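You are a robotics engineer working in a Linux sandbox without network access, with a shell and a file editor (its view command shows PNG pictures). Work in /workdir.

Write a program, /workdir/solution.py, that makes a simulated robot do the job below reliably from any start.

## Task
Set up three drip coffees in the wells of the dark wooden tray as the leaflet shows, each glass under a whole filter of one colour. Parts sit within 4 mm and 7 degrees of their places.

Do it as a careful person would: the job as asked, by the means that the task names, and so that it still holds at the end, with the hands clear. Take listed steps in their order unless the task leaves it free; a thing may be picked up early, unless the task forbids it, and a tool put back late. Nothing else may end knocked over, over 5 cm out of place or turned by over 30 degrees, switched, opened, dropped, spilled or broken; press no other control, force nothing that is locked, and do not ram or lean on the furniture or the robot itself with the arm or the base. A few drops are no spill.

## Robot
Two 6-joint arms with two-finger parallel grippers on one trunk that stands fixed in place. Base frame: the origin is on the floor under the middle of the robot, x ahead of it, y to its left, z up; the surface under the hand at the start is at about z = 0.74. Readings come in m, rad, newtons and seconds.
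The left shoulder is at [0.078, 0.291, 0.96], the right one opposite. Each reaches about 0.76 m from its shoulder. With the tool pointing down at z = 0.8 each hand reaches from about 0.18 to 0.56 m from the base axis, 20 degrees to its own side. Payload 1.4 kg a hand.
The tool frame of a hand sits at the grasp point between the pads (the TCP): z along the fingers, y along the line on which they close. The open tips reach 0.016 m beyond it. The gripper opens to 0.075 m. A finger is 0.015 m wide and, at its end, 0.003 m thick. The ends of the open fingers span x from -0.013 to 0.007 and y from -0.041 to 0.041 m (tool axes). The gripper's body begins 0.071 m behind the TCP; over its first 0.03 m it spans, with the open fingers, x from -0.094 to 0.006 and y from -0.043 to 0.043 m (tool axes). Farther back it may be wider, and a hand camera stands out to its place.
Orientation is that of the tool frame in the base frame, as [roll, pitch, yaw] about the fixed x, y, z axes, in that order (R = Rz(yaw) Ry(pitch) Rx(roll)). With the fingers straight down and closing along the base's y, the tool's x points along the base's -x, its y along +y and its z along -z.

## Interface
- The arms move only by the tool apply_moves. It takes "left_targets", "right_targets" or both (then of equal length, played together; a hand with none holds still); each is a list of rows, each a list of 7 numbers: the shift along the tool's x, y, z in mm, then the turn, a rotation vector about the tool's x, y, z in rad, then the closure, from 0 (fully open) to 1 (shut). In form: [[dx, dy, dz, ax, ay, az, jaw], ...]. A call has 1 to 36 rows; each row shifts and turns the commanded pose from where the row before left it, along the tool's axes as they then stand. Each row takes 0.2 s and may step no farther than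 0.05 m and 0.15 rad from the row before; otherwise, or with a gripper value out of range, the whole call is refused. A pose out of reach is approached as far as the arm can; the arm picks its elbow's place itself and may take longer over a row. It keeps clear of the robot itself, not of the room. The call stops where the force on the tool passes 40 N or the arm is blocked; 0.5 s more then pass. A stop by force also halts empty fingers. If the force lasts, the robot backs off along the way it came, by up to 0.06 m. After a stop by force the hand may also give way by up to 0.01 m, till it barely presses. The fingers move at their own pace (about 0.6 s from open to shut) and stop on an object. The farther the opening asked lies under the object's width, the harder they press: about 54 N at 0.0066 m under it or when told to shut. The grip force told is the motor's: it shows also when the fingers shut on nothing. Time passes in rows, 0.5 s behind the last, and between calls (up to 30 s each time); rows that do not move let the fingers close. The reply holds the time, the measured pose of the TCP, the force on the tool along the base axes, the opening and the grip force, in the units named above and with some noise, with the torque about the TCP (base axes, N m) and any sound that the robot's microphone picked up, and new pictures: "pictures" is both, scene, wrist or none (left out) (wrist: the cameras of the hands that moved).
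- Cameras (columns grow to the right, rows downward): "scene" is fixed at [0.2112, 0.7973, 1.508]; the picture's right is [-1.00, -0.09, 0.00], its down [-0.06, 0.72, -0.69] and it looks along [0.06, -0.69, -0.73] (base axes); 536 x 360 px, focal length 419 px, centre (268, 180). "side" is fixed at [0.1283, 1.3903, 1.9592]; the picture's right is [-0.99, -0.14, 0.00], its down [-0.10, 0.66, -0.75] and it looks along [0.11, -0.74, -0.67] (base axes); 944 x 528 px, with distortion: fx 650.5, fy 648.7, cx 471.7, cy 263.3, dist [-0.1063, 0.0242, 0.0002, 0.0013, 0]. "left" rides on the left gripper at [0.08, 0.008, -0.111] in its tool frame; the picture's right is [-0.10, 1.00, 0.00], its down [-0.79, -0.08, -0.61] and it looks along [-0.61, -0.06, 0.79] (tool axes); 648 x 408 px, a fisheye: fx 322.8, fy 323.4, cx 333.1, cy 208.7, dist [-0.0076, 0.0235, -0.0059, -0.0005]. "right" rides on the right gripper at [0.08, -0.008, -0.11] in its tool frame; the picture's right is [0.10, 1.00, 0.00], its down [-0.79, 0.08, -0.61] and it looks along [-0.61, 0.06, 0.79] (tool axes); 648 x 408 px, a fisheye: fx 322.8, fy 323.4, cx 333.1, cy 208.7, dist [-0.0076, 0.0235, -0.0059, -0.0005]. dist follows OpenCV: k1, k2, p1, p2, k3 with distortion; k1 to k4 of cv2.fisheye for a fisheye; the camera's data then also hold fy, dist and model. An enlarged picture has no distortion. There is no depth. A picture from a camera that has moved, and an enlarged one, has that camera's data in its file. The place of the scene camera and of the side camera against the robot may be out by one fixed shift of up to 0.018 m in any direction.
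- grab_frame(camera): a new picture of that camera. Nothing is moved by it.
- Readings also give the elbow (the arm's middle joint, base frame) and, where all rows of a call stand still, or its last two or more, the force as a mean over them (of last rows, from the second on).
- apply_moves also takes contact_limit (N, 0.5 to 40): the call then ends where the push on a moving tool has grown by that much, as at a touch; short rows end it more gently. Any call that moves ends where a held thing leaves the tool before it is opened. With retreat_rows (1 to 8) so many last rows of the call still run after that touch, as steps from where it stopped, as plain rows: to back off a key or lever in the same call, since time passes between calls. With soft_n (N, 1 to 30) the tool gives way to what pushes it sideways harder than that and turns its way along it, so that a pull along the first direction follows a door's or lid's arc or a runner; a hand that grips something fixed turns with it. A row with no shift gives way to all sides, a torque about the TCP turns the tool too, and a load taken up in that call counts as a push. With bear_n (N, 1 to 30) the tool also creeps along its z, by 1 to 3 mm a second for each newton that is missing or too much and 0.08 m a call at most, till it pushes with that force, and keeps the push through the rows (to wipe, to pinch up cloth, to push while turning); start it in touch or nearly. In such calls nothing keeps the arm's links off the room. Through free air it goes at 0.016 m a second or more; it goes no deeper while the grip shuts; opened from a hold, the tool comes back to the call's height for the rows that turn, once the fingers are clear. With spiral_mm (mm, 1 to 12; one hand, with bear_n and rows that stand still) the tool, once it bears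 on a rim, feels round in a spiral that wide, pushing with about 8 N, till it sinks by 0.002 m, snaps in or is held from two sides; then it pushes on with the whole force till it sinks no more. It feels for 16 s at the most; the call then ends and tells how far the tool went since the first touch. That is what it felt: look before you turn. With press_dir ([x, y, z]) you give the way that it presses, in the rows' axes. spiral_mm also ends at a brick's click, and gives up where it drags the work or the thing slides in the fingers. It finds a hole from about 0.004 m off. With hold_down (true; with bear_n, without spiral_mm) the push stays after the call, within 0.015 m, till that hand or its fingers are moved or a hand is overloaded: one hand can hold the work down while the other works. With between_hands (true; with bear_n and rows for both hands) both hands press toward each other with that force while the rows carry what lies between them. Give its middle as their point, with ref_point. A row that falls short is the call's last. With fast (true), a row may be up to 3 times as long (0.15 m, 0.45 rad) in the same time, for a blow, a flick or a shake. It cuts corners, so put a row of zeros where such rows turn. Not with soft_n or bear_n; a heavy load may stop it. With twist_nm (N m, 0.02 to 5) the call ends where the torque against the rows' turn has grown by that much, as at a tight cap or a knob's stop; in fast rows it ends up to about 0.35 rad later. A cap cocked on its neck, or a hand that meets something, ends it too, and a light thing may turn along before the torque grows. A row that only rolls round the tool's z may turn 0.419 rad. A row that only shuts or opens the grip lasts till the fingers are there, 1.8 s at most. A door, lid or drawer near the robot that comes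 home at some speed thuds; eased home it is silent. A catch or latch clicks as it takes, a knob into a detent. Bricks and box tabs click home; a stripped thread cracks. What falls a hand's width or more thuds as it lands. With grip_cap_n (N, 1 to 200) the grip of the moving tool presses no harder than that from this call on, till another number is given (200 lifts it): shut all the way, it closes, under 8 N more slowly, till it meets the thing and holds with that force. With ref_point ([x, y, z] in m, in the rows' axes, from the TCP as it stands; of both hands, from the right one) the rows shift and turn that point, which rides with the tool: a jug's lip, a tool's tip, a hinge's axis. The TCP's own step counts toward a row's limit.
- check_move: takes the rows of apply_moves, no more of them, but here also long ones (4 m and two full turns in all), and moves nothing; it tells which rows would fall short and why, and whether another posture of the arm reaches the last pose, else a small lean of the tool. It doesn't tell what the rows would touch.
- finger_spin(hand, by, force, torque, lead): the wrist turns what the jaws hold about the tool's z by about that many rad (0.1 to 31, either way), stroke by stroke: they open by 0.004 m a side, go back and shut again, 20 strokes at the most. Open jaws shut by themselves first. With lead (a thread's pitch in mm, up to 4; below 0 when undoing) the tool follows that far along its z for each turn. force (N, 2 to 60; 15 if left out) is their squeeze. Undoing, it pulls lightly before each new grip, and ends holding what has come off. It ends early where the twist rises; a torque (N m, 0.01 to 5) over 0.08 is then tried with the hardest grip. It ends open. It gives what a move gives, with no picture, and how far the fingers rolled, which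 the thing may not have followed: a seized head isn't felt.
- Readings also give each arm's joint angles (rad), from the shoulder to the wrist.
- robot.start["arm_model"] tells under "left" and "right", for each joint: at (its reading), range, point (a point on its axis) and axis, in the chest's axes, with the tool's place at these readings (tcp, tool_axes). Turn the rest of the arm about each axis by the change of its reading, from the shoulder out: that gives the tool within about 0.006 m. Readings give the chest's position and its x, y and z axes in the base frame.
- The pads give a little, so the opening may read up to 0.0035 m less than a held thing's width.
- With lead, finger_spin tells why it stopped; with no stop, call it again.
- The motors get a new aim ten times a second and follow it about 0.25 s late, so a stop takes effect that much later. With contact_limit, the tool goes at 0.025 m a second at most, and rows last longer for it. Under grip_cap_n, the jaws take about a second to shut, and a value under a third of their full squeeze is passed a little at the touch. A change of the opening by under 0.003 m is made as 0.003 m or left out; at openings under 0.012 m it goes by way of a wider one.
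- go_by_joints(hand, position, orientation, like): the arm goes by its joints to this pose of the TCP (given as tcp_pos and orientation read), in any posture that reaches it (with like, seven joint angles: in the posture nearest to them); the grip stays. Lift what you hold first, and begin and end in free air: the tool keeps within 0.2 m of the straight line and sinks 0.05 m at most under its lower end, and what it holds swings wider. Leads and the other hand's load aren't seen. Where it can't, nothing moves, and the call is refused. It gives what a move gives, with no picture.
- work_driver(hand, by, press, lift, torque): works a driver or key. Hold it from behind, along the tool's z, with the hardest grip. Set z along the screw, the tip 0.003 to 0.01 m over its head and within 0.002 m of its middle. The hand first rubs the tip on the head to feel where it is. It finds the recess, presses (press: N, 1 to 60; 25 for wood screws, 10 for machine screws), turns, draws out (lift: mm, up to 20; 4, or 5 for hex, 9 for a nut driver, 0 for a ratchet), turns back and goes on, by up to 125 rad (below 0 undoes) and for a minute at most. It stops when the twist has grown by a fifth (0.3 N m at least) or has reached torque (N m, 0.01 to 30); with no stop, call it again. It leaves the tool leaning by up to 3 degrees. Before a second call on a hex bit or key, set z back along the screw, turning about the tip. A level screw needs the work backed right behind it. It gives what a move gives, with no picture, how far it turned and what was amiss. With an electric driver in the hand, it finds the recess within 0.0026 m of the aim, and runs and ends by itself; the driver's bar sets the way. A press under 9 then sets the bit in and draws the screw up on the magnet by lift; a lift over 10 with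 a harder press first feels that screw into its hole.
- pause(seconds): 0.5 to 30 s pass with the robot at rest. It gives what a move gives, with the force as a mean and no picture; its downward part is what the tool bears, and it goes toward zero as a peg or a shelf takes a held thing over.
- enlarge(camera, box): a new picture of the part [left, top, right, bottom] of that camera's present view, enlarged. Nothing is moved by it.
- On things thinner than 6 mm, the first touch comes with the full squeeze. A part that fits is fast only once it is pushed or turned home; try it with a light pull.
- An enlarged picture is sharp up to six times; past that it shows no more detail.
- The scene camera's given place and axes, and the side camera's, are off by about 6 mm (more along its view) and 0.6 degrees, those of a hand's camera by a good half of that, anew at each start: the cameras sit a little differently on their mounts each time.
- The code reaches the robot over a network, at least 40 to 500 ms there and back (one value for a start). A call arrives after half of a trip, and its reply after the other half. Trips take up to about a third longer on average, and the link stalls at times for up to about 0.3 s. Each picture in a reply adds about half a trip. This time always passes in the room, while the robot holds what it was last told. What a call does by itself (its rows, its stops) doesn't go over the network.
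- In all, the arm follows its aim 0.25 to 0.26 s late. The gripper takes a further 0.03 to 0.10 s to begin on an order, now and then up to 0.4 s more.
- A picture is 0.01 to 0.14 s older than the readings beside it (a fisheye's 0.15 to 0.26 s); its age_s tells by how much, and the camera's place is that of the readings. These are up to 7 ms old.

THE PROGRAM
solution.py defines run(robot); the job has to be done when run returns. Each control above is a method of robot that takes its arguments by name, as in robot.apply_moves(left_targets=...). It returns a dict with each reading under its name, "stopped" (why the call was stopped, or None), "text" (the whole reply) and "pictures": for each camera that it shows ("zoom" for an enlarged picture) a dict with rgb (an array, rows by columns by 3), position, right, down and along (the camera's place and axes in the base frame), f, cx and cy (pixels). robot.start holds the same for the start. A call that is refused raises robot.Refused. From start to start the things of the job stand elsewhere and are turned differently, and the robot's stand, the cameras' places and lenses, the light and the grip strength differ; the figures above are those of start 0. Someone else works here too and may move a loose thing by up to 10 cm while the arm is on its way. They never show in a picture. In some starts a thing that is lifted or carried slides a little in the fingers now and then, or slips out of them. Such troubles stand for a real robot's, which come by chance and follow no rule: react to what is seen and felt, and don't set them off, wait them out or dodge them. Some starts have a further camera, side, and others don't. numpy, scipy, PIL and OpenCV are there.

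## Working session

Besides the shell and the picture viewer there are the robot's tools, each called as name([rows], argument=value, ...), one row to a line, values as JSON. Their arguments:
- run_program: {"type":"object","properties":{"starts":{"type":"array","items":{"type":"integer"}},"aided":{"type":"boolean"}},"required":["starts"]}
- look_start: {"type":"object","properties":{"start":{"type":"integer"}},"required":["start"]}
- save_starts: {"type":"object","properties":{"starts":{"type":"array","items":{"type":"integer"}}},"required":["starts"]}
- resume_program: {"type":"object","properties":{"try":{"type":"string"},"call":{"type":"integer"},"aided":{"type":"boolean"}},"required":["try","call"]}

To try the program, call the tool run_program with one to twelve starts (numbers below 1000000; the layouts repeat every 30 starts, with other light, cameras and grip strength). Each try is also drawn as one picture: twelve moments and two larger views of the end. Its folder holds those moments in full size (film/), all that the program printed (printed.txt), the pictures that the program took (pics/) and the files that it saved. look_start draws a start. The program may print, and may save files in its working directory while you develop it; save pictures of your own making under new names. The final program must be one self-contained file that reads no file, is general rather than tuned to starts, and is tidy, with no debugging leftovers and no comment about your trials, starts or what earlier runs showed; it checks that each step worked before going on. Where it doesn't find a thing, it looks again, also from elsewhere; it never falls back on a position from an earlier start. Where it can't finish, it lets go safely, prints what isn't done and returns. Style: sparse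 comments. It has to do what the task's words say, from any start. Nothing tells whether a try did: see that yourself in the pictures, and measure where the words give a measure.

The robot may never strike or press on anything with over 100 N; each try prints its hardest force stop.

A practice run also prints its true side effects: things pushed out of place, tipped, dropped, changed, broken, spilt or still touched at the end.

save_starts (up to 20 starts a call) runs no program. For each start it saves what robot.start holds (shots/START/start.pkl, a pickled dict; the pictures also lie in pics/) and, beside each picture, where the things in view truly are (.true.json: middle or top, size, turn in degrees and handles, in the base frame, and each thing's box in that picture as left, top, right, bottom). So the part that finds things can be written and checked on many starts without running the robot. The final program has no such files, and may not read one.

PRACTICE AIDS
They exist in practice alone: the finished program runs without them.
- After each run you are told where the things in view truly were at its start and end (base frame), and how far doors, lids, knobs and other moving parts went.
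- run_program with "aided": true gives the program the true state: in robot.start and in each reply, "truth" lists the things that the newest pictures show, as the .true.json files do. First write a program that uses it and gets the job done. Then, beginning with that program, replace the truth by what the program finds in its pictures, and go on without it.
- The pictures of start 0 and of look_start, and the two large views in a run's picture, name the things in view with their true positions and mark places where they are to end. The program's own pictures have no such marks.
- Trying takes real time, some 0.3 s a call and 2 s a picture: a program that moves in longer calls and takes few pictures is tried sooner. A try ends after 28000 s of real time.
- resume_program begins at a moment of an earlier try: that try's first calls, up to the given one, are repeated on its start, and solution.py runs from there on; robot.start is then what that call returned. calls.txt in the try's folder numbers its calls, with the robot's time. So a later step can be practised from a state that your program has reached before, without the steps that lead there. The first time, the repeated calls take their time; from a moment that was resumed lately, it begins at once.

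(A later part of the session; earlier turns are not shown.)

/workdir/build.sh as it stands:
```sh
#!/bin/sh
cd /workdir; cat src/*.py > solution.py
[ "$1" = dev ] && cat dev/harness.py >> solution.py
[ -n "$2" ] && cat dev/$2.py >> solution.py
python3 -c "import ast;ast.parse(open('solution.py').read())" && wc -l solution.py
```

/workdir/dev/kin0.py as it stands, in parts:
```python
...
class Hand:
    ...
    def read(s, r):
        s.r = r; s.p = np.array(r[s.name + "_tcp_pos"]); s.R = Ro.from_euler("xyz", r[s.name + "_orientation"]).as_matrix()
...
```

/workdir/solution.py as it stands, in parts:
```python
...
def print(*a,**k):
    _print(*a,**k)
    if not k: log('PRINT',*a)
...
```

run_program(starts=[1322,1324,1325,1326], aided=true)

```text
start 1322: the program ran to its end; ended at 961 s after 571 calls; force stops 0; side effects: none; picture: runs/060_start1322/film.png
truly, at the start (base frame, m): coffee tray middle [0.43, -0.05, 0.749], turned -90.0 degrees; coffee glass middle [0.544, 0.249, 0.779], turned -2.0 degrees; red filter plate middle [0.445, 0.382, 0.772], turned -105.0 degrees; red filter chamber middle [0.517, -0.298, 0.768], turned 87.0 degrees; red filter press middle [0.573, -0.09, 0.756], turned 165.0 degrees; red filter lid middle [0.62, -0.389, 0.754], turned 33.0 degrees; coffee glass middle [0.32, 0.208, 0.779], turned 60.0 degrees; gold filter plate middle [0.561, 0.351, 0.772], turned -105.0 degrees; gold filter chamber middle [0.278, -0.043, 0.768], turned -27.0 degrees; gold filter press middle [0.547, -0.197, 0.756], turned -41.0 degrees; gold filter lid middle [0.316, -0.181, 0.754], turned -14.0 degrees; coffee glass middle [0.534, 0.066, 0.779], turned 96.0 degrees; blue filter plate middle [0.329, 0.413, 0.772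], turned -105.0 degrees; blue filter chamber middle [0.375, -0.313, 0.768], turned 54.0 degrees; blue filter press middle [0.307, 0.092, 0.756], turned -136.0 degrees; blue filter lid middle [0.443, -0.454, 0.754], turned -112.0 degrees
truly, at the end (base frame, m): coffee tray middle [0.43, -0.05, 0.749], turned -90.0 degrees; coffee glass middle [0.429, -0.051, 0.79], turned 147.0 degrees; red filter plate middle [0.445, 0.382, 0.772], turned -105.0 degrees; red filter chamber middle [0.517, -0.298, 0.768], turned 87.0 degrees; red filter press middle [0.573, -0.09, 0.756], turned 165.0 degrees; red filter lid middle [0.62, -0.389, 0.754], turned 33.0 degrees; coffee glass middle [0.429, 0.064, 0.79], turned 78.0 degrees; gold filter plate middle [0.561, 0.351, 0.772], turned -105.0 degrees; gold filter chamber middle [0.278, -0.043, 0.768], turned -27.0 degrees; gold filter press middle [0.547, -0.197, 0.756], turned -41.0 degrees; gold filter lid middle [0.316, -0.181, 0.754], turned -14.0 degrees; coffee glass middle [0.429, -0.165, 0.79], turned 85.0 degrees; blue filter plate middle [0.331, 0.427, 0.772], turned -112.0 degrees; blue filter chamber middle [0.375, -0.313, 0.768], turned 54.0 degrees; blue filter press middle [0.307, 0.092, 0.756], turned -136.0 degrees; blue filter lid middle [0.443, -0.454, 0.754], turned -112.0 degrees
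Trouble: dropped on purpose
Trouble: dropped on purpose
Trouble: dropped on purpose
Not in place: red plate, gold plate, blue plate, red chamber, gold chamber, blue chamber, red press, gold press, blue press, red lid, gold lid, blue lid
VERDICT ['red plate d317 t0 z0.764', 'red chamber d373 t0 z0.740', 'red press d211 t0 z0.740', 'red lid d492 t0 z0.740'] worst 600.2
calls 570 sim 961.0 real 804

start 1324: the program ran to its end; ended at 951 s after 536 calls; force stops 0; side effects: none; picture: runs/060_start1324/film.png
truly, at the start (base frame, m): coffee tray middle [0.525, -0.032, 0.749], turned -89.0 degrees; coffee glass middle [0.36, 0.237, 0.779], turned -52.0 degrees; red filter plate middle [0.515, 0.344, 0.772], turned -97.0 degrees; red filter chamber middle [0.656, -0.082, 0.768], turned -141.0 degrees; red filter press middle [0.371, -0.091, 0.756], turned -141.0 degrees; red filter lid middle [0.495, -0.446, 0.754], turned 109.0 degrees; coffee glass middle [0.524, 0.232, 0.779], turned -83.0 degrees; gold filter plate middle [0.634, 0.328, 0.772], turned -97.0 degrees; gold filter chamber middle [0.386, -0.405, 0.768], turned -143.0 degrees; gold filter press middle [0.419, -0.252, 0.756], turned -81.0 degrees; gold filter lid middle [0.695, -0.376, 0.754], turned -47.0 degrees; coffee glass middle [0.642, 0.122, 0.779], turned 14.0 degrees; blue filter plate middle [0.396, 0.359, 0.772], turned -97.0 degrees; blue filter chamber middle [0.443, -0.577, 0.768], turned -171.0 degrees; blue filter press middle [0.41, 0.104, 0.756], turned -72.0 degrees; blue filter lid middle [0.512, -0.278, 0.754], turned 138.0 degrees
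truly, at the end (base frame, m): coffee tray middle [0.525, -0.032, 0.749], turned -89.0 degrees; coffee glass middle [0.521, 0.084, 0.79], turned -5.0 degrees; red filter plate middle [0.515, 0.344, 0.772], turned -97.0 degrees; red filter chamber middle [0.656, -0.082, 0.768], turned -141.0 degrees; red filter press middle [0.371, -0.091, 0.756], turned -141.0 degrees; red filter lid middle [0.495, -0.446, 0.754], turned 109.0 degrees; coffee glass middle [0.529, -0.146, 0.79], turned -124.0 degrees; gold filter plate middle [0.634, 0.328, 0.772], turned -97.0 degrees; gold filter chamber middle [0.386, -0.405, 0.768], turned -143.0 degrees; gold filter press middle [0.419, -0.252, 0.756], turned -81.0 degrees; gold filter lid middle [0.695, -0.376, 0.754], turned -47.0 degrees; coffee glass middle [0.524, -0.032, 0.79], turned -158.0 degrees; blue filter plate middle [0.396, 0.359, 0.772], turned -97.0 degrees; blue filter chamber middle [0.443, -0.577, 0.768], turned -171.0 degrees; blue filter press middle [0.41, 0.104, 0.756], turned -72.0 degrees; blue filter lid middle [0.512, -0.278, 0.754], turned 138.0 degrees
Trouble: dropped on purpose
Trouble: dropped on purpose
Trouble: dropped on purpose
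Not in place: red plate, gold plate, blue plate, red chamber, gold chamber, blue chamber, red press, gold press, blue press, red lid, gold lid, blue lid
VERDICT ['red plate d261 t0 z0.764', 'red chamber d212 t0 z0.740', 'red press d231 t0 z0.740', 'red lid d530 t0 z0.740'] worst 529.7
calls 535 sim 950.9 real 728

start 1325: the program ran to its end; ended at 693 s after 421 calls; force stops 0; side effects: none; picture: runs/060_start1325/film.png
truly, at the start (base frame, m): coffee tray middle [0.541, 0.14, 0.749], turned -89.0 degrees; coffee glass middle [0.412, 0.218, 0.779], turned -132.0 degrees; red filter plate middle [0.533, 0.518, 0.772], turned -93.0 degrees; red filter chamber middle [0.677, 0.094, 0.768], turned -71.0 degrees; red filter press middle [0.427, 0.118, 0.756], turned -59.0 degrees; red filter lid middle [0.465, -0.235, 0.754], turned 65.0 degrees; coffee glass middle [0.535, 0.399, 0.779], turned 143.0 degrees; gold filter plate middle [0.653, 0.513, 0.772], turned -93.0 degrees; gold filter chamber middle [0.393, 0.002, 0.768], turned 5.0 degrees; gold filter press middle [0.436, -0.136, 0.756], turned 66.0 degrees; gold filter lid middle [0.572, -0.283, 0.754], turned 125.0 degrees; coffee glass middle [0.677, 0.411, 0.779], turned 154.0 degrees; blue filter plate middle [0.414, 0.524, 0.772], turned -93.0 degrees; blue filter chamber middle [0.541, -0.12, 0.768], turned -82.0 degrees; blue filter press middle [0.408, 0.396, 0.756], turned -19.0 degrees; blue filter lid middle [0.631, -0.186, 0.754], turned -1.0 degrees
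truly, at the end (base frame, m): coffee tray middle [0.541, 0.14, 0.749], turned -89.0 degrees; coffee glass middle [0.541, 0.141, 0.79], turned -113.0 degrees; red filter plate middle [0.533, 0.518, 0.772], turned -93.0 degrees; red filter chamber middle [0.677, 0.094, 0.768], turned -71.0 degrees; red filter press middle [0.427, 0.118, 0.756], turned -59.0 degrees; red filter lid middle [0.465, -0.235, 0.754], turned 65.0 degrees; coffee glass middle [0.537, 0.254, 0.79], turned -165.0 degrees; gold filter plate middle [0.653, 0.513, 0.772], turned -93.0 degrees; gold filter chamber middle [0.393, 0.002, 0.768], turned 5.0 degrees; gold filter press middle [0.436, -0.136, 0.756], turned 66.0 degrees; gold filter lid middle [0.572, -0.283, 0.754], turned 125.0 degrees; coffee glass middle [0.541, 0.025, 0.79], turned -160.0 degrees; blue filter plate middle [0.414, 0.524, 0.772], turned -93.0 degrees; blue filter chamber middle [0.541, -0.12, 0.768], turned -82.0 degrees; blue filter press middle [0.408, 0.396, 0.756], turned -19.0 degrees; blue filter lid middle [0.631, -0.186, 0.754], turned -1.0 degrees
Trouble: dropped on purpose
Trouble: dropped on purpose
Trouble: dropped on purpose
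Not in place: red plate, gold plate, blue plate, red chamber, gold chamber, blue chamber, red press, gold press, blue press, red lid, gold lid, blue lid
VERDICT ['red plate d263 t0 z0.764', 'red chamber d212 t0 z0.740', 'red press d177 t0 z0.740', 'red lid d496 t0 z0.740'] worst 515.4
calls 420 sim 692.8 real 480

start 1326: the program ran to its end; ended at 945 s after 589 calls; force stops 0; side effects: none; picture: runs/060_start1326/film.png
truly, at the start (base frame, m): coffee tray middle [0.484, -0.055, 0.749], turned -91.0 degrees; coffee glass middle [0.599, 0.245, 0.779], turned 167.0 degrees; red filter plate middle [0.529, 0.345, 0.772], turned -81.0 degrees; red filter chamber middle [0.61, -0.085, 0.768], turned -179.0 degrees; red filter press middle [0.298, 0.019, 0.756], turned -55.0 degrees; red filter lid middle [0.615, -0.434, 0.754], turned -150.0 degrees; coffee glass middle [0.379, -0.008, 0.779], turned -3.0 degrees; gold filter plate middle [0.647, 0.363, 0.772], turned -81.0 degrees; gold filter chamber middle [0.351, -0.292, 0.768], turned -27.0 degrees; gold filter press middle [0.342, -0.1, 0.756], turned -44.0 degrees; gold filter lid middle [0.611, -0.322, 0.754], turned -118.0 degrees; coffee glass middle [0.612, 0.091, 0.779], turned 106.0 degrees; blue filter plate middle [0.41, 0.326, 0.772], turned -81.0 degrees; blue filter chamber middle [0.375, -0.395, 0.768], turned -139.0 degrees; blue filter press middle [0.361, 0.107, 0.756], turned -51.0 degrees; blue filter lid middle [0.475, -0.315, 0.754], turned -20.0 degrees
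truly, at the end (base frame, m): coffee tray middle [0.484, -0.055, 0.749], turned -91.0 degrees; coffee glass middle [0.482, -0.172, 0.79], turned 104.0 degrees; red filter plate middle [0.529, 0.345, 0.772], turned -81.0 degrees; red filter chamber middle [0.61, -0.085, 0.768], turned -179.0 degrees; red filter press middle [0.298, 0.019, 0.756], turned -55.0 degrees; red filter lid middle [0.615, -0.434, 0.754], turned -150.0 degrees; coffee glass middle [0.487, 0.059, 0.79], turned 75.0 degrees; gold filter plate middle [0.647, 0.363, 0.772], turned -81.0 degrees; gold filter chamber middle [0.351, -0.292, 0.768], turned -27.0 degrees; gold filter press middle [0.342, -0.1, 0.756], turned -44.0 degrees; gold filter lid middle [0.611, -0.322, 0.754], turned -118.0 degrees; coffee glass middle [0.485, -0.055, 0.79], turned 105.0 degrees; blue filter plate middle [0.41, 0.326, 0.772], turned -81.0 degrees; blue filter chamber middle [0.375, -0.395, 0.768], turned -139.0 degrees; blue filter press middle [0.359, 0.104, 0.757], turned -50.0 degrees; blue filter lid middle [0.475, -0.315, 0.754], turned -20.0 degrees
Trouble: dropped on purpose
Trouble: dropped on purpose
Trouble: dropped on purpose
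Not in place: red plate, gold plate, blue plate, red chamber, gold chamber, blue chamber, red press, gold press, blue press, red lid, gold lid, blue lid
VERDICT ['red plate d288 t0 z0.764', 'red chamber d191 t0 z0.740', 'red press d192 t0 z0.740', 'red lid d511 t0 z0.740'] worst 510.5
calls 588 sim 944.6 real 723
```

```bash
cd /workdir; ./build.sh; cp -r src /tmp/src_060; awk 'length>120' solution.py | wc -l; python -m pyflakes solution.py 2>&1 | head; python - <<'E'
import ast,re,collections
s=open('/workdir/solution.py').read(); t=ast.parse(s)
names=[]
for n in ast.walk(t):
    if isinstance(n,(ast.FunctionDef,ast.ClassDef)): names.append(n.name)
    elif isinstance(n,ast.Name) and isinstance(n.ctx,ast.Store): names.append(n.id)
    elif isinstance(n,ast.Attribute) and isinstance(n.ctx,ast.Store): names.append(n.attr)
    elif isinstance(n,ast.alias): names.append(n.asname or n.name)
    elif isinstance(n,ast.arg): names.append(n.arg)
print([n for n in set(names) if len(re.findall(r'\b'+re.escape(n)+r'\b',s))<2])
print(re.findall(r'open\(|truth|pickle|import time',s))
E
grep -n "#" solution.py | cut -c1-150; cat src/c_vision.py | sed -n 1,70p
```

```text
1878 solution.py
0
python3.13: No module named pyflakes
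['__matmul__', '__str__', '__sub__', 'run']
[]
18:COLOURS = ("red", "gold", "blue")  # as in the leaflet, from the robot's left to its right
105:# ---------------------------------------------------------------- shapes
141:    least = 0.2  # the share of its outline that it takes to fit it
142:    plain = 1.0  # how plainly its edges show
269:FALLEN = {  # how the tall parts show on their side
291:# ---------------------------------------------------------------- pictures
294:         "press": [(24.5, 3)], "lid": [(31, 7)], "tray": [(27.3, 18)]}  # the clearest circles, in mm
295:CLEAR = {"glass": 0.57, "plate": 0.6, "chamber": 0.68, "press": 0.61, "lid": 0.68, "tray": 0.6}  # least fit of a find
431:        rgb = rgb[:max(len(rgb) * 2 // 3, 20)]  # the far part may be behind the leaflet
520:PATCHES = {  # rings in mm on a part's body, and on what is dark in it
563:# ---------------------------------------------------------------- arms
671:    PLAY = np.radians([0.3, 1.1, 0.3, 0.5, 0.5, 0.5])  # what a joint needs extra to turn back
685:        # taken together, the errors leave the fingertips within millimetres of their reading
740:                shift, turn = np.round(shift / MM, 1), np.round(turn, 3)  # as finely as the robot takes them
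816:# ---------------------------------------------------------------- what is where
819:CLEAR_FALLEN = {"glass": 0.07, "chamber": 0.14}  # least fit times match
826:        self.standing = False  # its place is known and no hand holds it
827:        self.slot = None  # which coffee it has become part of
828:        self.merit, self.sightings = 0.0, 0  # how clearly and how often it has been seen there
947:        least = 0.33 if part.kind == "lid" and part.slot is not None else 0.45  # a seated lid has faint edges
1129:# ---------------------------------------------------------------- where a hand fits
1134:    opening: float  # to go over it
1135:    width: float  # as read while it is held
1136:    tips: float  # height of the fingertips
1137:    touch: float  # where the pads bear, over the fingertips
1138:    seat: float  # over the foot of what it rests on
1139:    depth: float  # how far it sinks into that
1140:    ahead: float  # how much farther from the camera it hangs than it looks
1152:WAIST = 1.25  # tilted beyond this, the fingers go across the waist of a lying part
1156:SPARE = 0.007  # nearer than this to its full stretch an arm cannot be steered
1232:    pick: float = 0.0  # headings
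1234:    slot: int = None  # the coffee that it goes to, or else
1235:    spot: np.ndarray = None  # a place on the table, and its slant there
1237:    reach: Pose = None  # for a part that is only dragged nearer: the tool's axes, and its place from the part
1246:        self.tried = []  # (arm, place, heading): a second try had better come from another side
1247:        self.shunned = []  # spots of the table where a part would not go down
1326:        cramped += 1.5 * np.maximum(1 - inland / 0.08, 0) ** 2  # what slips near the edge may go over it
1430:# ---------------------------------------------------------------- the job
1433:          (-0.9, 0.37, 0.1), (-0.7, 0.27, -0.25)]  # outward swing, radius and tilt
1434:GRIP_DOUBTS = [(0.0015, 0.03), (0.004, 0.12), (0.008, 0.3)]  # in place and turn
1447:    # -- getting about
1535:    # -- finding things
1629:    # -- handling
1758:            self.world.jostle(self.planner.stacks[move.slot][1:3], 0.001)  # plate and chamber slide easily
1790:                for out in (0.0, 0.05):  # the robot's own body may be in the way above
1796:    # -- the order of things
1840:            self.retried = True  # what is left may be easier now that the rest is out of the way
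1876:    except Exception as error:  # whatever it is, the hands still have to be emptied and cleared


# ---------------------------------------------------------------- pictures

MARKS = {"glass": [(29.3, 77), (24.5, 20)], "plate": [(41, 8), (31, 15.4)], "chamber": [(26.5, 56), (29.5, 56)],
         "press": [(24.5, 3)], "lid": [(31, 7)], "tray": [(27.3, 18)]}  # the clearest circles, in mm
CLEAR = {"glass": 0.57, "plate": 0.6, "chamber": 0.68, "press": 0.61, "lid": 0.68, "tray": 0.6}  # least fit of a find
TONES = np.array([[0.2, 0.2, 0.2], [1.2, -1.2, 0.0], [0.0, -1.0, 1.0]], np.float32)


def sample(image, uv):
    uv = uv.astype(np.float32)
    return cv2.remap(image, uv[..., 0], uv[..., 1], cv2.INTER_LINEAR, borderMode=cv2.BORDER_REPLICATE)


def grain(tones, light, faint):
    """The direction of the edges at each pixel, as the cosine and sine of twice their normal's angle."""
    gx, gy = (cv2.Scharr(tones, -1, *d) / (32 * light[..., None]) for d in ((1, 0), (0, 1)))
    turn = np.dstack([(gx * gx - gy * gy).sum(2), 2 * (gx * gy).sum(2)])
    return (turn / ((gx * gx + gy * gy).sum(2, keepdims=True) + faint ** 2)).astype(np.float32)


def camera_of(picture):
    u, _, v = np.linalg.svd(np.array([picture["right"], picture["down"], picture["along"]]).T)
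    return Pose(np.array(picture["position"], float), u @ v)


@dataclass
class Fit:
    """A pose that matches the picture; `grasp` @ (true - pose) is noise of unit size."""
    pose: Pose
    grasp: np.ndarray
    quality: float
    share: float

    @property
    def merit(self):
        return self.quality * self.share


def clearest(fits):
    return max((fit for fit in fits if fit and fit.share > 0.6), key=lambda fit: fit.quality, default=None)


class View:
    """An undistorted picture, its camera, and what stands in the way as (shape, pose)."""

    def __init__(self, picture, camera, blockers=()):
        self.camera, self.blockers = camera, list(blockers)
        self.f, self.centre = picture["f"], np.array([picture["cx"], picture["cy"]]) - 0.5
        self.rgb = cv2.GaussianBlur(picture["rgb"].astype(np.float32), (0, 0), 0.8)
        self.size = np.array(self.rgb.shape[1::-1])
        self.tones = self.rgb @ TONES.T
        self.light = cv2.GaussianBlur(self.rgb.mean(2), (0, 0), 2) + 20

    def pixels(self, points):
        q = self.camera.into(points)
        return self.centre + self.f * q[..., :2] / np.maximum(q[..., 2:], 1e-3)

    def framed(self, points, margin=5):
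        uv = self.pixels(points)
        return (uv > margin).all(-1) & (uv < self.size - 1 - margin).all(-1)

    def shows(self, points):
        shown = self.framed(points)
        for shape, pose in self.blockers:
            if shown.any():
                shown[shown] = ~shape.hides(pose.into(points[shown]), pose.into(self.camera.p))
        return shown
```

run_program(starts=[1330,1331,1332,1333,1334,1335,1336,1337,1338,1339,1340,1341])

```text
start 1330: the program ran to its end; ended at 1273 s after 892 calls; force stops 0; side effects: none; picture: runs/061_start1330/film.png
truly, at the start (base frame, m): coffee tray middle [0.533, -0.019, 0.749], turned 98.0 degrees; coffee glass middle [0.367, 0.071, 0.779], turned -85.0 degrees; red filter plate middle [0.498, 0.393, 0.772], turned -98.0 degrees; red filter chamber middle [0.661, -0.324, 0.768], turned 8.0 degrees; red filter press middle [0.405, -0.139, 0.756], turned 67.0 degrees; red filter lid middle [0.305, -0.295, 0.754], turned -159.0 degrees; coffee glass middle [0.367, 0.188, 0.779], turned -100.0 degrees; gold filter plate middle [0.617, 0.377, 0.772], turned -98.0 degrees; gold filter chamber middle [0.268, -0.198, 0.768], turned -156.0 degrees; gold filter press middle [0.357, -0.017, 0.756], turned 164.0 degrees; gold filter lid middle [0.478, -0.465, 0.754], turned 167.0 degrees; coffee glass middle [0.526, 0.242, 0.779], turned -2.0 degrees; blue filter plate middle [0.379, 0.409, 0.772], turned -98.0 degrees; blue filter chamber middle [0.352, -0.415, 0.768], turned -23.0 degrees; blue filter press middle [0.271, 0.05, 0.756], turned 147.0 degrees; blue filter lid middle [0.473, -0.294, 0.754], turned -95.0 degrees
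truly, at the end (base frame, m): coffee tray middle [0.533, -0.019, 0.749], turned 98.0 degrees; coffee glass middle [0.519, 0.095, 0.79], turned -72.0 degrees; red filter plate middle [0.519, 0.096, 0.831], turned -135.0 degrees; red filter chamber middle [0.517, 0.096, 0.859], turned 51.0 degrees; red filter press middle [0.518, 0.096, 0.869], turned 95.0 degrees; red filter lid middle [0.516, 0.096, 0.895], turned -115.0 degrees; coffee glass middle [0.55, -0.133, 0.79], turned -139.0 degrees; gold filter plate middle [0.535, -0.02, 0.831], turned -140.0 degrees; gold filter chamber middle [0.535, -0.019, 0.859], turned -107.0 degrees; gold filter press middle [0.536, -0.019, 0.869], turned 151.0 degrees; gold filter lid middle [0.535, -0.018, 0.895], turned -141.0 degrees; coffee glass middle [0.535, -0.02, 0.79], turned -29.0 degrees; blue filter plate middle [0.549, -0.133, 0.831], turned 175.0 degrees; blue filter chamber middle [0.549, -0.133, 0.859], turned 22.0 degrees; blue filter press middle [0.548, -0.133, 0.869], turned 95.0 degrees; blue filter lid middle [0.548, -0.132, 0.895], turned -77.0 degrees
The three coffees are set up.

start 1331: the program ran to its end; ended at 1094 s after 818 calls; force stops 0; side effects: none; picture: runs/061_start1331/film.png
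truly, at the start (base frame, m): coffee tray middle [0.43, -0.05, 0.749], turned -90.0 degrees; coffee glass middle [0.577, 0.063, 0.779], turned -102.0 degrees; red filter plate middle [0.417, 0.385, 0.772], turned -79.0 degrees; red filter chamber middle [0.526, -0.318, 0.768], turned -6.0 degrees; red filter press middle [0.234, -0.25, 0.756], turned 52.0 degrees; red filter lid middle [0.321, -0.509, 0.754], turned -32.0 degrees; coffee glass middle [0.403, 0.201, 0.779], turned 57.0 degrees; gold filter plate middle [0.534, 0.407, 0.772], turned -79.0 degrees; gold filter chamber middle [0.623, -0.448, 0.768], turned -6.0 degrees; gold filter press middle [0.558, -0.182, 0.756], turned -96.0 degrees; gold filter lid middle [0.3, -0.372, 0.754], turned 37.0 degrees; coffee glass middle [0.551, 0.237, 0.779], turned -36.0 degrees; blue filter plate middle [0.299, 0.363, 0.772], turned -79.0 degrees; blue filter chamber middle [0.632, -0.258, 0.768], turned 101.0 degrees; blue filter press middle [0.277, -0.147, 0.756], turned 65.0 degrees; blue filter lid middle [0.452, -0.485, 0.754], turned -82.0 degrees
truly, at the end (base frame, m): coffee tray middle [0.43, -0.05, 0.749], turned -90.0 degrees; coffee glass middle [0.43, -0.165, 0.79], turned -129.0 degrees; red filter plate middle [0.43, 0.065, 0.831], turned -122.0 degrees; red filter chamber middle [0.43, 0.066, 0.859], turned 41.0 degrees; red filter press middle [0.43, 0.066, 0.869], turned 116.0 degrees; red filter lid middle [0.429, 0.066, 0.895], turned 62.0 degrees; coffee glass middle [0.43, 0.065, 0.79], turned 41.0 degrees; gold filter plate middle [0.43, -0.05, 0.831], turned -133.0 degrees; gold filter chamber middle [0.43, -0.05, 0.859], turned 46.0 degrees; gold filter press middle [0.431,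 -0.05, 0.869], turned -132.0 degrees; gold filter lid middle [0.43, -0.051, 0.895], turned 122.0 degrees; coffee glass middle [0.429, -0.05, 0.79], turned -73.0 degrees; blue filter plate middle [0.43, -0.165, 0.831], turned 168.0 degrees; blue filter chamber middle [0.43, -0.164, 0.859], turned 117.0 degrees; blue filter press middle [0.43, -0.164, 0.869], turned 27.0 degrees; blue filter lid middle [0.43, -0.165, 0.895], turned -36.0 degrees
The three coffees are set up.

start 1332: the program ran to its end; ended at 1272 s after 915 calls; force stops 0; side effects: none; picture: runs/061_start1332/film.png
truly, at the start (base frame, m): coffee tray middle [0.422, 0.066, 0.749], turned 93.0 degrees; coffee glass middle [0.297, 0.212, 0.779], turned 135.0 degrees; red filter plate middle [0.529, 0.527, 0.772], turned -103.0 degrees; red filter chamber middle [0.303, -0.093, 0.768], turned -165.0 degrees; red filter press middle [0.293, -0.009, 0.756], turned -66.0 degrees; red filter lid middle [0.311, -0.219, 0.754], turned 89.0 degrees; coffee glass middle [0.311, 0.324, 0.779], turned 85.0 degrees; gold filter plate middle [0.646, 0.499, 0.772], turned -103.0 degrees; gold filter chamber middle [0.582, 0.014, 0.768], turned 150.0 degrees; gold filter press middle [0.576, -0.084, 0.756], turned 43.0 degrees; gold filter lid middle [0.398, -0.211, 0.754], turned 73.0 degrees; coffee glass middle [0.569, 0.126, 0.779], turned -71.0 degrees; blue filter plate middle [0.412, 0.554, 0.772], turned -103.0 degrees; blue filter chamber middle [0.408, -0.355, 0.768], turned 108.0 degrees; blue filter press middle [0.486, 0.305, 0.756], turned -59.0 degrees; blue filter lid middle [0.605, -0.284, 0.754], turned -97.0 degrees
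truly, at the end (base frame, m): coffee tray middle [0.422, 0.066, 0.749], turned 93.0 degrees; coffee glass middle [0.428, -0.05, 0.79], turned 111.0 degrees; red filter plate middle [0.415, 0.18, 0.831], turned -147.0 degrees; red filter chamber middle [0.415, 0.18, 0.859], turned -130.0 degrees; red filter press middle [0.415, 0.18, 0.869], turned -32.0 degrees; red filter lid middle [0.415, 0.181, 0.895], turned 134.0 degrees; coffee glass middle [0.421, 0.067, 0.79], turned -39.0 degrees; gold filter plate middle [0.422, 0.068, 0.831], turned -155.0 degrees; gold filter chamber middle [0.423, 0.067, 0.859], turned 169.0 degrees; gold filter press middle [0.422, 0.067, 0.869], turned 66.0 degrees; gold filter lid middle [0.423, 0.068, 0.895], turned 104.0 degrees; coffee glass middle [0.415, 0.182, 0.79], turned -117.0 degrees; blue filter plate middle [0.428, -0.049, 0.831], turned 177.0 degrees; blue filter chamber middle [0.429, -0.048, 0.859], turned 152.0 degrees; blue filter press middle [0.429, -0.048, 0.869], turned -103.0 degrees; blue filter lid middle [0.428, -0.049, 0.895], turned -64.0 degrees
Trouble: the left arm stopped: stopped in row 5 (left hand): the held thing left the tool; the commanded pose is now the measured one
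The three coffees are set up.

start 1333: the program ran to its end; ended at 1028 s after 823 calls; force stops 0; side effects: none; picture: runs/061_start1333/film.png
truly, at the start (base frame, m): coffee tray middle [0.382, -0.02, 0.749], turned -88.0 degrees; coffee glass middle [0.238, 0.315, 0.779], turned 70.0 degrees; red filter plate middle [0.475, 0.398, 0.772], turned -92.0 degrees; red filter chamber middle [0.506, -0.123, 0.768], turned 0.0 degrees; red filter press middle [0.261, 0.048, 0.756], turned -102.0 degrees; red filter lid middle [0.28, -0.472, 0.754], turned -162.0 degrees; coffee glass middle [0.253, 0.171, 0.779], turned -99.0 degrees; gold filter plate middle [0.595, 0.395, 0.772], turned -92.0 degrees; gold filter chamber middle [0.206, -0.261, 0.768], turned 160.0 degrees; gold filter press middle [0.458, -0.28, 0.756], turned 94.0 degrees; gold filter lid middle [0.434, -0.361, 0.754], turned 88.0 degrees; coffee glass middle [0.503, 0.189, 0.779], turned -94.0 degrees; blue filter plate middle [0.356, 0.402, 0.772], turned -92.0 degrees; blue filter chamber middle [0.303, -0.308, 0.768], turned 23.0 degrees; blue filter press middle [0.498, 0.038, 0.756], turned 38.0 degrees; blue filter lid middle [0.554, -0.376, 0.754], turned -92.0 degrees
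truly, at the end (base frame, m): coffee tray middle [0.382, -0.02, 0.749], turned -88.0 degrees; coffee glass middle [0.386, -0.136, 0.79], turned -80.0 degrees; red filter plate middle [0.38, 0.094, 0.831], turned -138.0 degrees; red filter chamber middle [0.379, 0.095, 0.859], turned -40.0 degrees; red filter press middle [0.379, 0.096, 0.869], turned -61.0 degrees; red filter lid middle [0.378, 0.095, 0.895], turned -39.0 degrees; coffee glass middle [0.382, -0.021, 0.79], turned -111.0 degrees; gold filter plate middle [0.383, -0.019, 0.831], turned -146.0 degrees; gold filter chamber middle [0.383, -0.02, 0.859], turned -129.0 degrees; gold filter press middle [0.383, -0.02, 0.869], turned 132.0 degrees; gold filter lid middle [0.384, -0.02, 0.895], turned 138.0 degrees; coffee glass middle [0.379, 0.094, 0.79], turned -124.0 degrees; blue filter plate middle [0.385, -0.137, 0.831], turned -164.0 degrees; blue filter chamber middle [0.385, -0.136, 0.859], turned 52.0 degrees; blue filter press middle [0.385, -0.136, 0.869], turned -8.0 degrees; blue filter lid middle [0.386, -0.136, 0.895], turned -68.0 degrees
The three coffees are set up.

start 1334: the program ran to its end; ended at 1326 s after 814 calls; force stops 0; side effects: none; picture: runs/061_start1334/film.png
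truly, at the start (base frame, m): coffee tray middle [0.48, -0.05, 0.749], turned -90.0 degrees; coffee glass middle [0.481, 0.202, 0.779], turned -40.0 degrees; red filter plate middle [0.527, 0.375, 0.772], turned -82.0 degrees; red filter chamber middle [0.364, -0.209, 0.768], turned 173.0 degrees; red filter press middle [0.331, -0.088, 0.756], turned -122.0 degrees; red filter lid middle [0.607, -0.287, 0.754], turned 33.0 degrees; coffee glass middle [0.623, -0.053, 0.779], turned 174.0 degrees; gold filter plate middle [0.645, 0.392, 0.772], turned -82.0 degrees; gold filter chamber middle [0.474, -0.48, 0.768], turned -125.0 degrees; gold filter press middle [0.376, -0.371, 0.756], turned 90.0 degrees; gold filter lid middle [0.345, -0.465, 0.754], turned 135.0 degrees; coffee glass middle [0.624, 0.176, 0.779], turned -127.0 degrees; blue filter plate middle [0.408, 0.357, 0.772], turned -82.0 degrees; blue filter chamber middle [0.452, -0.297, 0.768], turned -168.0 degrees; blue filter press middle [0.331, 0.104, 0.756], turned -94.0 degrees; blue filter lid middle [0.59, -0.399, 0.754], turned 63.0 degrees
truly, at the end (base frame, m): coffee tray middle [0.48, -0.05, 0.749], turned -90.0 degrees; coffee glass middle [0.481, 0.064, 0.79], turned -57.0 degrees; red filter plate middle [0.481, 0.065, 0.831], turned -120.0 degrees; red filter chamber middle [0.482, 0.065, 0.859], turned -158.0 degrees; red filter press middle [0.481, 0.065, 0.869], turned -96.0 degrees; red filter lid middle [0.481, 0.065, 0.895], turned 72.0 degrees; coffee glass middle [0.481, -0.166, 0.79], turned 157.0 degrees; gold filter plate middle [0.481, -0.05, 0.831], turned -129.0 degrees; gold filter chamber middle [0.482, -0.05, 0.859], turned -65.0 degrees; gold filter press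 middle [0.482, -0.05, 0.869], turned 134.0 degrees; gold filter lid middle [0.482, -0.049, 0.895], turned -164.0 degrees; coffee glass middle [0.48, -0.051, 0.79], turned -154.0 degrees; blue filter plate middle [0.481, -0.167, 0.831], turned -138.0 degrees; blue filter chamber middle [0.48, -0.166, 0.859], turned -151.0 degrees; blue filter press middle [0.481, -0.166, 0.869], turned -133.0 degrees; blue filter lid middle [0.48, -0.166, 0.895], turned 79.0 degrees
The three coffees are set up.

start 1335: the program ran to its end; ended at 1306 s after 1069 calls; force stops 0; side effects: none; picture: runs/061_start1335/film.png
truly, at the start (base frame, m): coffee tray middle [0.449, -0.055, 0.749], turned -91.0 degrees; coffee glass middle [0.391, 0.2, 0.779], turned 91.0 degrees; red filter plate middle [0.425, 0.331, 0.772], turned -95.0 degrees; red filter chamber middle [0.717, -0.281, 0.768], turned 6.0 degrees; red filter press middle [0.294, -0.222, 0.756], turned -161.0 degrees; red filter lid middle [0.378, -0.291, 0.754], turned 99.0 degrees; coffee glass middle [0.395, 0.473, 0.779], turned 106.0 degrees; gold filter plate middle [0.544, 0.321, 0.772], turned -95.0 degrees; gold filter chamber middle [0.581, -0.177, 0.768], turned -121.0 degrees; gold filter press middle [0.29, -0.048, 0.756], turned -104.0 degrees; gold filter lid middle [0.438, -0.479, 0.754], turned 171.0 degrees; coffee glass middle [0.584, 0.105, 0.779], turned -121.0 degrees; blue filter plate middle [0.305, 0.34, 0.772], turned -95.0 degrees; blue filter chamber middle [0.577, 0.002, 0.768], turned -48.0 degrees; blue filter press middle [0.299, 0.166, 0.756], turned 144.0 degrees; blue filter lid middle [0.606, -0.301, 0.754], turned 108.0 degrees
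truly, at the end (base frame, m): coffee tray middle [0.449, -0.055, 0.749], turned -91.0 degrees; coffee glass middle [0.449, 0.06, 0.79], turned 75.0 degrees; red filter plate middle [0.45, 0.06, 0.831], turned -159.0 degrees; red filter chamber middle [0.451, 0.061, 0.859], turned 44.0 degrees; red filter press middle [0.451, 0.062, 0.869], turned -127.0 degrees; red filter lid middle [0.451, 0.061, 0.895], turned 141.0 degrees; coffee glass middle [0.448, -0.169, 0.79], turned 58.0 degrees; gold filter plate middle [0.449, -0.055, 0.831], turned -139.0 degrees; gold filter chamber middle [0.45, -0.055, 0.859], turned -126.0 degrees; gold filter press middle [0.45, -0.056, 0.869], turned -131.0 degrees; gold filter lid middle [0.449, -0.055, 0.895], turned -132.0 degrees; coffee glass middle [0.449, -0.056, 0.79], turned -178.0 degrees; blue filter plate middle [0.447, -0.17, 0.831], turned 160.0 degrees; blue filter chamber middle [0.446, -0.17, 0.859], turned -82.0 degrees; blue filter press middle [0.445, -0.17, 0.869], turned 100.0 degrees; blue filter lid middle [0.446, -0.169, 0.895], turned 127.0 degrees
Trouble: the left arm stopped: stopped in row 7 (left hand): the held thing left the tool; the commanded pose is now the measured one
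Trouble: the fingers do not get down to the gold chamber
The three coffees are set up.

start 1336: the program ran to its end; ended at 1279 s after 911 calls; force stops 0; side effects: none; picture: runs/061_start1336/film.png
truly, at the start (base frame, m): coffee tray middle [0.396, 0.042, 0.749], turned -93.0 degrees; coffee glass middle [0.237, 0.305, 0.779], turned 173.0 degrees; red filter plate middle [0.359, 0.431, 0.772], turned -106.0 degrees; red filter chamber middle [0.4, -0.262, 0.768], turned 111.0 degrees; red filter press middle [0.241, -0.001, 0.756], turned -132.0 degrees; red filter lid middle [0.227, -0.32, 0.754], turned 121.0 degrees; coffee glass middle [0.53, 0.274, 0.779], turned 62.0 degrees; gold filter plate middle [0.474, 0.398, 0.772], turned -106.0 degrees; gold filter chamber middle [0.216, -0.22, 0.768], turned 102.0 degrees; gold filter press middle [0.227, 0.215, 0.756], turned -50.0 degrees; gold filter lid middle [0.358, -0.35, 0.754], turned -79.0 degrees; coffee glass middle [0.531, 0.053, 0.779], turned 61.0 degrees; blue filter plate middle [0.243, 0.463, 0.772], turned -106.0 degrees; blue filter chamber middle [0.222, -0.477, 0.768], turned 21.0 degrees; blue filter press middle [0.359, 0.278, 0.756], turned 104.0 degrees; blue filter lid middle [0.501, -0.308, 0.754], turned 128.0 degrees
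truly, at the end (base frame, m): coffee tray middle [0.396, 0.042, 0.749], turned -93.0 degrees; coffee glass middle [0.395, 0.041, 0.79], turned 63.0 degrees; red filter plate middle [0.402, 0.157, 0.831], turned -152.0 degrees; red filter chamber middle [0.402, 0.158, 0.859], turned 163.0 degrees; red filter press middle [0.403, 0.158, 0.869], turned -61.0 degrees; red filter lid middle [0.403, 0.158, 0.895], turned 128.0 degrees; coffee glass middle [0.402, 0.157, 0.79], turned 42.0 degrees; gold filter plate middle [0.396, 0.041, 0.831], turned -156.0 degrees; gold filter chamber middle [0.396, 0.043, 0.859], turned 114.0 degrees; gold filter press middle [0.396, 0.042, 0.869], turned -118.0 degrees; gold filter lid middle [0.396, 0.044, 0.895], turned -24.0 degrees; coffee glass middle [0.388, -0.073, 0.79], turned 12.0 degrees; blue filter plate middle [0.388, -0.072, 0.831], turned 129.0 degrees; blue filter chamber middle [0.387, -0.072, 0.859], turned 60.0 degrees; blue filter press middle [0.387, -0.071, 0.869], turned 59.0 degrees; blue filter lid middle [0.387, -0.072, 0.895], turned 164.0 degrees
Trouble: the left arm stopped: stopped in row 8 (left hand): the held thing left the tool; the commanded pose is now the measured one
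The three coffees are set up.

start 1337: the program ran to its end; ended at 1006 s after 853 calls; force stops 0; side effects: none; picture: runs/061_start1337/film.png
truly, at the start (base frame, m): coffee tray middle [0.421, 0.189, 0.749], turned -82.0 degrees; coffee glass middle [0.317, 0.551, 0.779], turned -13.0 degrees; red filter plate middle [0.432, 0.443, 0.772], turned -87.0 degrees; red filter chamber middle [0.482, -0.121, 0.768], turned 113.0 degrees; red filter press middle [0.289, 0.031, 0.756], turned 48.0 degrees; red filter lid middle [0.352, -0.347, 0.754], turned 129.0 degrees; coffee glass middle [0.568, 0.246, 0.779], turned 174.0 degrees; gold filter plate middle [0.551, 0.448, 0.772], turned -87.0 degrees; gold filter chamber middle [0.318, -0.204, 0.768], turned -90.0 degrees; gold filter press middle [0.253, -0.122, 0.756], turned 140.0 degrees; gold filter lid middle [0.5, -0.253, 0.754], turned 88.0 degrees; coffee glass middle [0.57, 0.118, 0.779], turned 158.0 degrees; blue filter plate middle [0.312, 0.437, 0.772], turned -87.0 degrees; blue filter chamber middle [0.514, -0.36, 0.768], turned 176.0 degrees; blue filter press middle [0.258, 0.141, 0.756], turned -74.0 degrees; blue filter lid middle [0.573, -0.032, 0.754], turned 79.0 degrees
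truly, at the end (base frame, m): coffee tray middle [0.421, 0.189, 0.749], turned -82.0 degrees; coffee glass middle [0.404, 0.303, 0.79], turned -57.0 degrees; red filter plate middle [0.405, 0.303, 0.831], turned -108.0 degrees; red filter chamber middle [0.405, 0.303, 0.859], turned 158.0 degrees; red filter press middle [0.405, 0.303, 0.869], turned 110.0 degrees; red filter lid middle [0.405, 0.304, 0.895], turned -142.0 degrees; coffee glass middle [0.422, 0.189, 0.79], turned 163.0 degrees; gold filter plate middle [0.421, 0.189, 0.831], turned -122.0 degrees; gold filter chamber middle [0.422, 0.19, 0.859], turned -44.0 degrees; gold filter press middle [0.422, 0.191, 0.869], turned -149.0 degrees; gold filter lid middle [0.422, 0.189, 0.895], turned 145.0 degrees; coffee glass middle [0.436, 0.075, 0.79], turned 135.0 degrees; blue filter plate middle [0.436, 0.075, 0.831], turned -147.0 degrees; blue filter chamber middle [0.437, 0.076, 0.859], turned -131.0 degrees; blue filter press middle [0.438, 0.077, 0.869], turned -32.0 degrees; blue filter lid middle [0.437, 0.076, 0.895], turned 97.0 degrees
The three coffees are set up.

start 1338: the program ran to its end; ended at 1222 s after 894 calls; force stops 0; side effects: none; picture: runs/061_start1338/film.png
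truly, at the start (base frame, m): coffee tray middle [0.534, -0.06, 0.749], turned 66.0 degrees; coffee glass middle [0.338, 0.243, 0.779], turned 102.0 degrees; red filter plate middle [0.56, 0.332, 0.772], turned -86.0 degrees; red filter chamber middle [0.557, -0.306, 0.768], turned 69.0 degrees; red filter press middle [0.331, -0.066, 0.756], turned 177.0 degrees; red filter lid middle [0.377, -0.522, 0.754], turned -98.0 degrees; coffee glass middle [0.436, 0.176, 0.779], turned 176.0 degrees; gold filter plate middle [0.68, 0.34, 0.772], turned -86.0 degrees; gold filter chamber middle [0.295, -0.337, 0.768], turned -60.0 degrees; gold filter press middle [0.334, 0.033, 0.756], turned 41.0 degrees; gold filter lid middle [0.467, -0.426, 0.754], turned -72.0 degrees; coffee glass middle [0.594, 0.222, 0.779], turned -123.0 degrees; blue filter plate middle [0.44, 0.323, 0.772], turned -86.0 degrees; blue filter chamber middle [0.434, -0.327, 0.768], turned 111.0 degrees; blue filter press middle [0.353, 0.122, 0.756], turned -117.0 degrees; blue filter lid middle [0.531, -0.522, 0.754], turned 15.0 degrees
truly, at the end (base frame, m): coffee tray middle [0.534, -0.06, 0.749], turned 66.0 degrees; coffee glass middle [0.488, -0.166, 0.79], turned 56.0 degrees; red filter plate middle [0.58, 0.045, 0.831], turned -116.0 degrees; red filter chamber middle [0.581, 0.046, 0.859], turned 120.0 degrees; red filter press middle [0.581, 0.046, 0.869], turned -156.0 degrees; red filter lid middle [0.58, 0.046, 0.895], turned -8.0 degrees; coffee glass middle [0.58, 0.044, 0.79], turned 169.0 degrees; gold filter plate middle [0.536, -0.061, 0.831], turned -126.0 degrees; gold filter chamber middle [0.535, -0.06, 0.859], turned 15.0 degrees; gold filter press middle [0.534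, -0.061, 0.869], turned 17.0 degrees; gold filter lid middle [0.535, -0.06, 0.895], turned -28.0 degrees; coffee glass middle [0.535, -0.061, 0.79], turned -152.0 degrees; blue filter plate middle [0.487, -0.166, 0.831], turned -138.0 degrees; blue filter chamber middle [0.487, -0.165, 0.859], turned 133.0 degrees; blue filter press middle [0.487, -0.166, 0.869], turned -155.0 degrees; blue filter lid middle [0.487, -0.165, 0.895], turned 57.0 degrees
The three coffees are set up.

start 1339: the program ran to its end; ended at 1227 s after 892 calls; force stops 0; side effects: none; picture: runs/061_start1339/film.png
truly, at the start (base frame, m): coffee tray middle [0.37, -0.037, 0.749], turned -90.0 degrees; coffee glass middle [0.201, 0.218, 0.779], turned 22.0 degrees; red filter plate middle [0.47, 0.329, 0.772], turned -95.0 degrees; red filter chamber middle [0.587, -0.326, 0.768], turned -23.0 degrees; red filter press middle [0.222, -0.064, 0.756], turned -109.0 degrees; red filter lid middle [0.209, -0.526, 0.754], turned -5.0 degrees; coffee glass middle [0.392, 0.216, 0.779], turned -99.0 degrees; gold filter plate middle [0.589, 0.319, 0.772], turned -95.0 degrees; gold filter chamber middle [0.338, -0.457, 0.768], turned 53.0 degrees; gold filter press middle [0.216, -0.163, 0.756], turned -71.0 degrees; gold filter lid middle [0.257, -0.245, 0.754], turned 6.0 degrees; coffee glass middle [0.511, 0.096, 0.779], turned 125.0 degrees; blue filter plate middle [0.35, 0.34, 0.772], turned -95.0 degrees; blue filter chamber middle [0.252, -0.347, 0.768], turned 74.0 degrees; blue filter press middle [0.181, 0.119, 0.756], turned -53.0 degrees; blue filter lid middle [0.375, -0.341, 0.754], turned 74.0 degrees
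truly, at the end (base frame, m): coffee tray middle [0.37, -0.037, 0.749], turned -90.0 degrees; coffee glass middle [0.37, -0.152, 0.79], turned -29.0 degrees; red filter plate middle [0.37, 0.078, 0.831], turned -135.0 degrees; red filter chamber middle [0.371, 0.079, 0.859], turned 30.0 degrees; red filter press middle [0.371, 0.079, 0.869], turned -113.0 degrees; red filter lid middle [0.37, 0.078, 0.895], turned 136.0 degrees; coffee glass middle [0.371, 0.078, 0.79], turned -121.0 degrees; gold filter plate middle [0.37, -0.038, 0.831], turned -144.0 degrees; gold filter chamber middle [0.37, -0.038, 0.859], turned 124.0 degrees; gold filter press middle [0.37, -0.037, 0.869], turned -50.0 degrees; gold filter lid middle [0.37, -0.037, 0.895], turned -27.0 degrees; coffee glass middle [0.369, -0.037, 0.79], turned 79.0 degrees; blue filter plate middle [0.37, -0.152, 0.831], turned -159.0 degrees; blue filter chamber middle [0.369, -0.153, 0.859], turned 80.0 degrees; blue filter press middle [0.369, -0.152, 0.869], turned -107.0 degrees; blue filter lid middle [0.369, -0.152, 0.895], turned 107.0 degrees
The three coffees are set up.

start 1340: the program ran to its end; ended at 1097 s after 880 calls; force stops 0; side effects: none; picture: runs/061_start1340/film.png
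truly, at the start (base frame, m): coffee tray middle [0.489, 0.041, 0.749], turned -91.0 degrees; coffee glass middle [0.289, 0.287, 0.779], turned -33.0 degrees; red filter plate middle [0.532, 0.434, 0.772], turned -81.0 degrees; red filter chamber middle [0.505, -0.347, 0.768], turned 177.0 degrees; red filter press middle [0.375, 0.085, 0.756], turned 122.0 degrees; red filter lid middle [0.47, -0.215, 0.754], turned -17.0 degrees; coffee glass middle [0.354, 0.562, 0.779], turned -93.0 degrees; gold filter plate middle [0.651, 0.452, 0.772], turned -81.0 degrees; gold filter chamber middle [0.608, -0.122, 0.768], turned -32.0 degrees; gold filter press middle [0.338, -0.058, 0.756], turned 93.0 degrees; gold filter lid middle [0.395, -0.41, 0.754], turned 38.0 degrees; coffee glass middle [0.554, 0.293, 0.779], turned 98.0 degrees; blue filter plate middle [0.414, 0.415, 0.772], turned -81.0 degrees; blue filter chamber middle [0.722, -0.289, 0.768], turned 13.0 degrees; blue filter press middle [0.46, 0.288, 0.756], turned 51.0 degrees; blue filter lid middle [0.578, -0.242, 0.754], turned 102.0 degrees
truly, at the end (base frame, m): coffee tray middle [0.489, 0.041, 0.749], turned -91.0 degrees; coffee glass middle [0.486, -0.074, 0.79], turned -14.0 degrees; red filter plate middle [0.491, 0.156, 0.831], turned -116.0 degrees; red filter chamber middle [0.491, 0.156, 0.859], turned -130.0 degrees; red filter press middle [0.49, 0.157, 0.869], turned 126.0 degrees; red filter lid middle [0.491, 0.157, 0.895], turned 60.0 degrees; coffee glass middle [0.489, 0.04, 0.79], turned -166.0 degrees; gold filter plate middle [0.489, 0.041, 0.831], turned -125.0 degrees; gold filter chamber middle [0.489, 0.041, 0.859], turned -11.0 degrees; gold filter press middle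 [0.489, 0.042, 0.869], turned 114.0 degrees; gold filter lid middle [0.49, 0.042, 0.895], turned 96.0 degrees; coffee glass middle [0.49, 0.156, 0.79], turned 80.0 degrees; blue filter plate middle [0.487, -0.074, 0.831], turned -141.0 degrees; blue filter chamber middle [0.486, -0.074, 0.859], turned 75.0 degrees; blue filter press middle [0.487, -0.074, 0.869], turned 11.0 degrees; blue filter lid middle [0.486, -0.073, 0.895], turned 136.0 degrees
The three coffees are set up.

start 1341: the program ran to its end; ended at 981 s after 809 calls; force stops 0; side effects: none; picture: runs/061_start1341/film.png
truly, at the start (base frame, m): coffee tray middle [0.415, -0.018, 0.749], turned 81.0 degrees; coffee glass middle [0.305, 0.218, 0.779], turned 175.0 degrees; red filter plate middle [0.507, 0.345, 0.772], turned -94.0 degrees; red filter chamber middle [0.278, -0.479, 0.768], turned 151.0 degrees; red filter press middle [0.272, -0.022, 0.756], turned 29.0 degrees; red filter lid middle [0.445, -0.295, 0.754], turned -117.0 degrees; coffee glass middle [0.478, 0.24, 0.779], turned 102.0 degrees; gold filter plate middle [0.627, 0.337, 0.772], turned -94.0 degrees; gold filter chamber middle [0.265, -0.181, 0.768], turned 98.0 degrees; gold filter press middle [0.323, -0.387, 0.756], turned 43.0 degrees; gold filter lid middle [0.489, -0.452, 0.754], turned 62.0 degrees; coffee glass middle [0.574, 0.144, 0.779], turned 164.0 degrees; blue filter plate middle [0.387, 0.354, 0.772], turned -94.0 degrees; blue filter chamber middle [0.291, -0.292, 0.768], turned 61.0 degrees; blue filter press middle [0.259, 0.065, 0.756], turned -32.0 degrees; blue filter lid middle [0.591, -0.453, 0.754], turned -137.0 degrees
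truly, at the end (base frame, m): coffee tray middle [0.415, -0.018, 0.749], turned 81.0 degrees; coffee glass middle [0.415, -0.019, 0.79], turned 151.0 degrees; red filter plate middle [0.432, 0.097, 0.831], turned -128.0 degrees; red filter chamber middle [0.431, 0.098, 0.859], turned -87.0 degrees; red filter press middle [0.431, 0.097, 0.869], turned 69.0 degrees; red filter lid middle [0.431, 0.098, 0.895], turned -71.0 degrees; coffee glass middle [0.432, 0.096, 0.79], turned 82.0 degrees; gold filter plate middle [0.415, -0.017, 0.831], turned -140.0 degrees; gold filter chamber middle [0.416, -0.017, 0.859], turned 123.0 degrees; gold filter press middle [0.416, -0.016, 0.869], turned 112.0 degrees; gold filter lid middle [0.416, -0.017, 0.895], turned 121.0 degrees; coffee glass middle [0.398, -0.132, 0.79], turned 136.0 degrees; blue filter plate middle [0.397, -0.133, 0.831], turned -156.0 degrees; blue filter chamber middle [0.397, -0.133, 0.859], turned 63.0 degrees; blue filter press middle [0.398, -0.132, 0.869], turned -78.0 degrees; blue filter lid middle [0.397, -0.132, 0.895], turned -106.0 degrees
The three coffees are set up.
```

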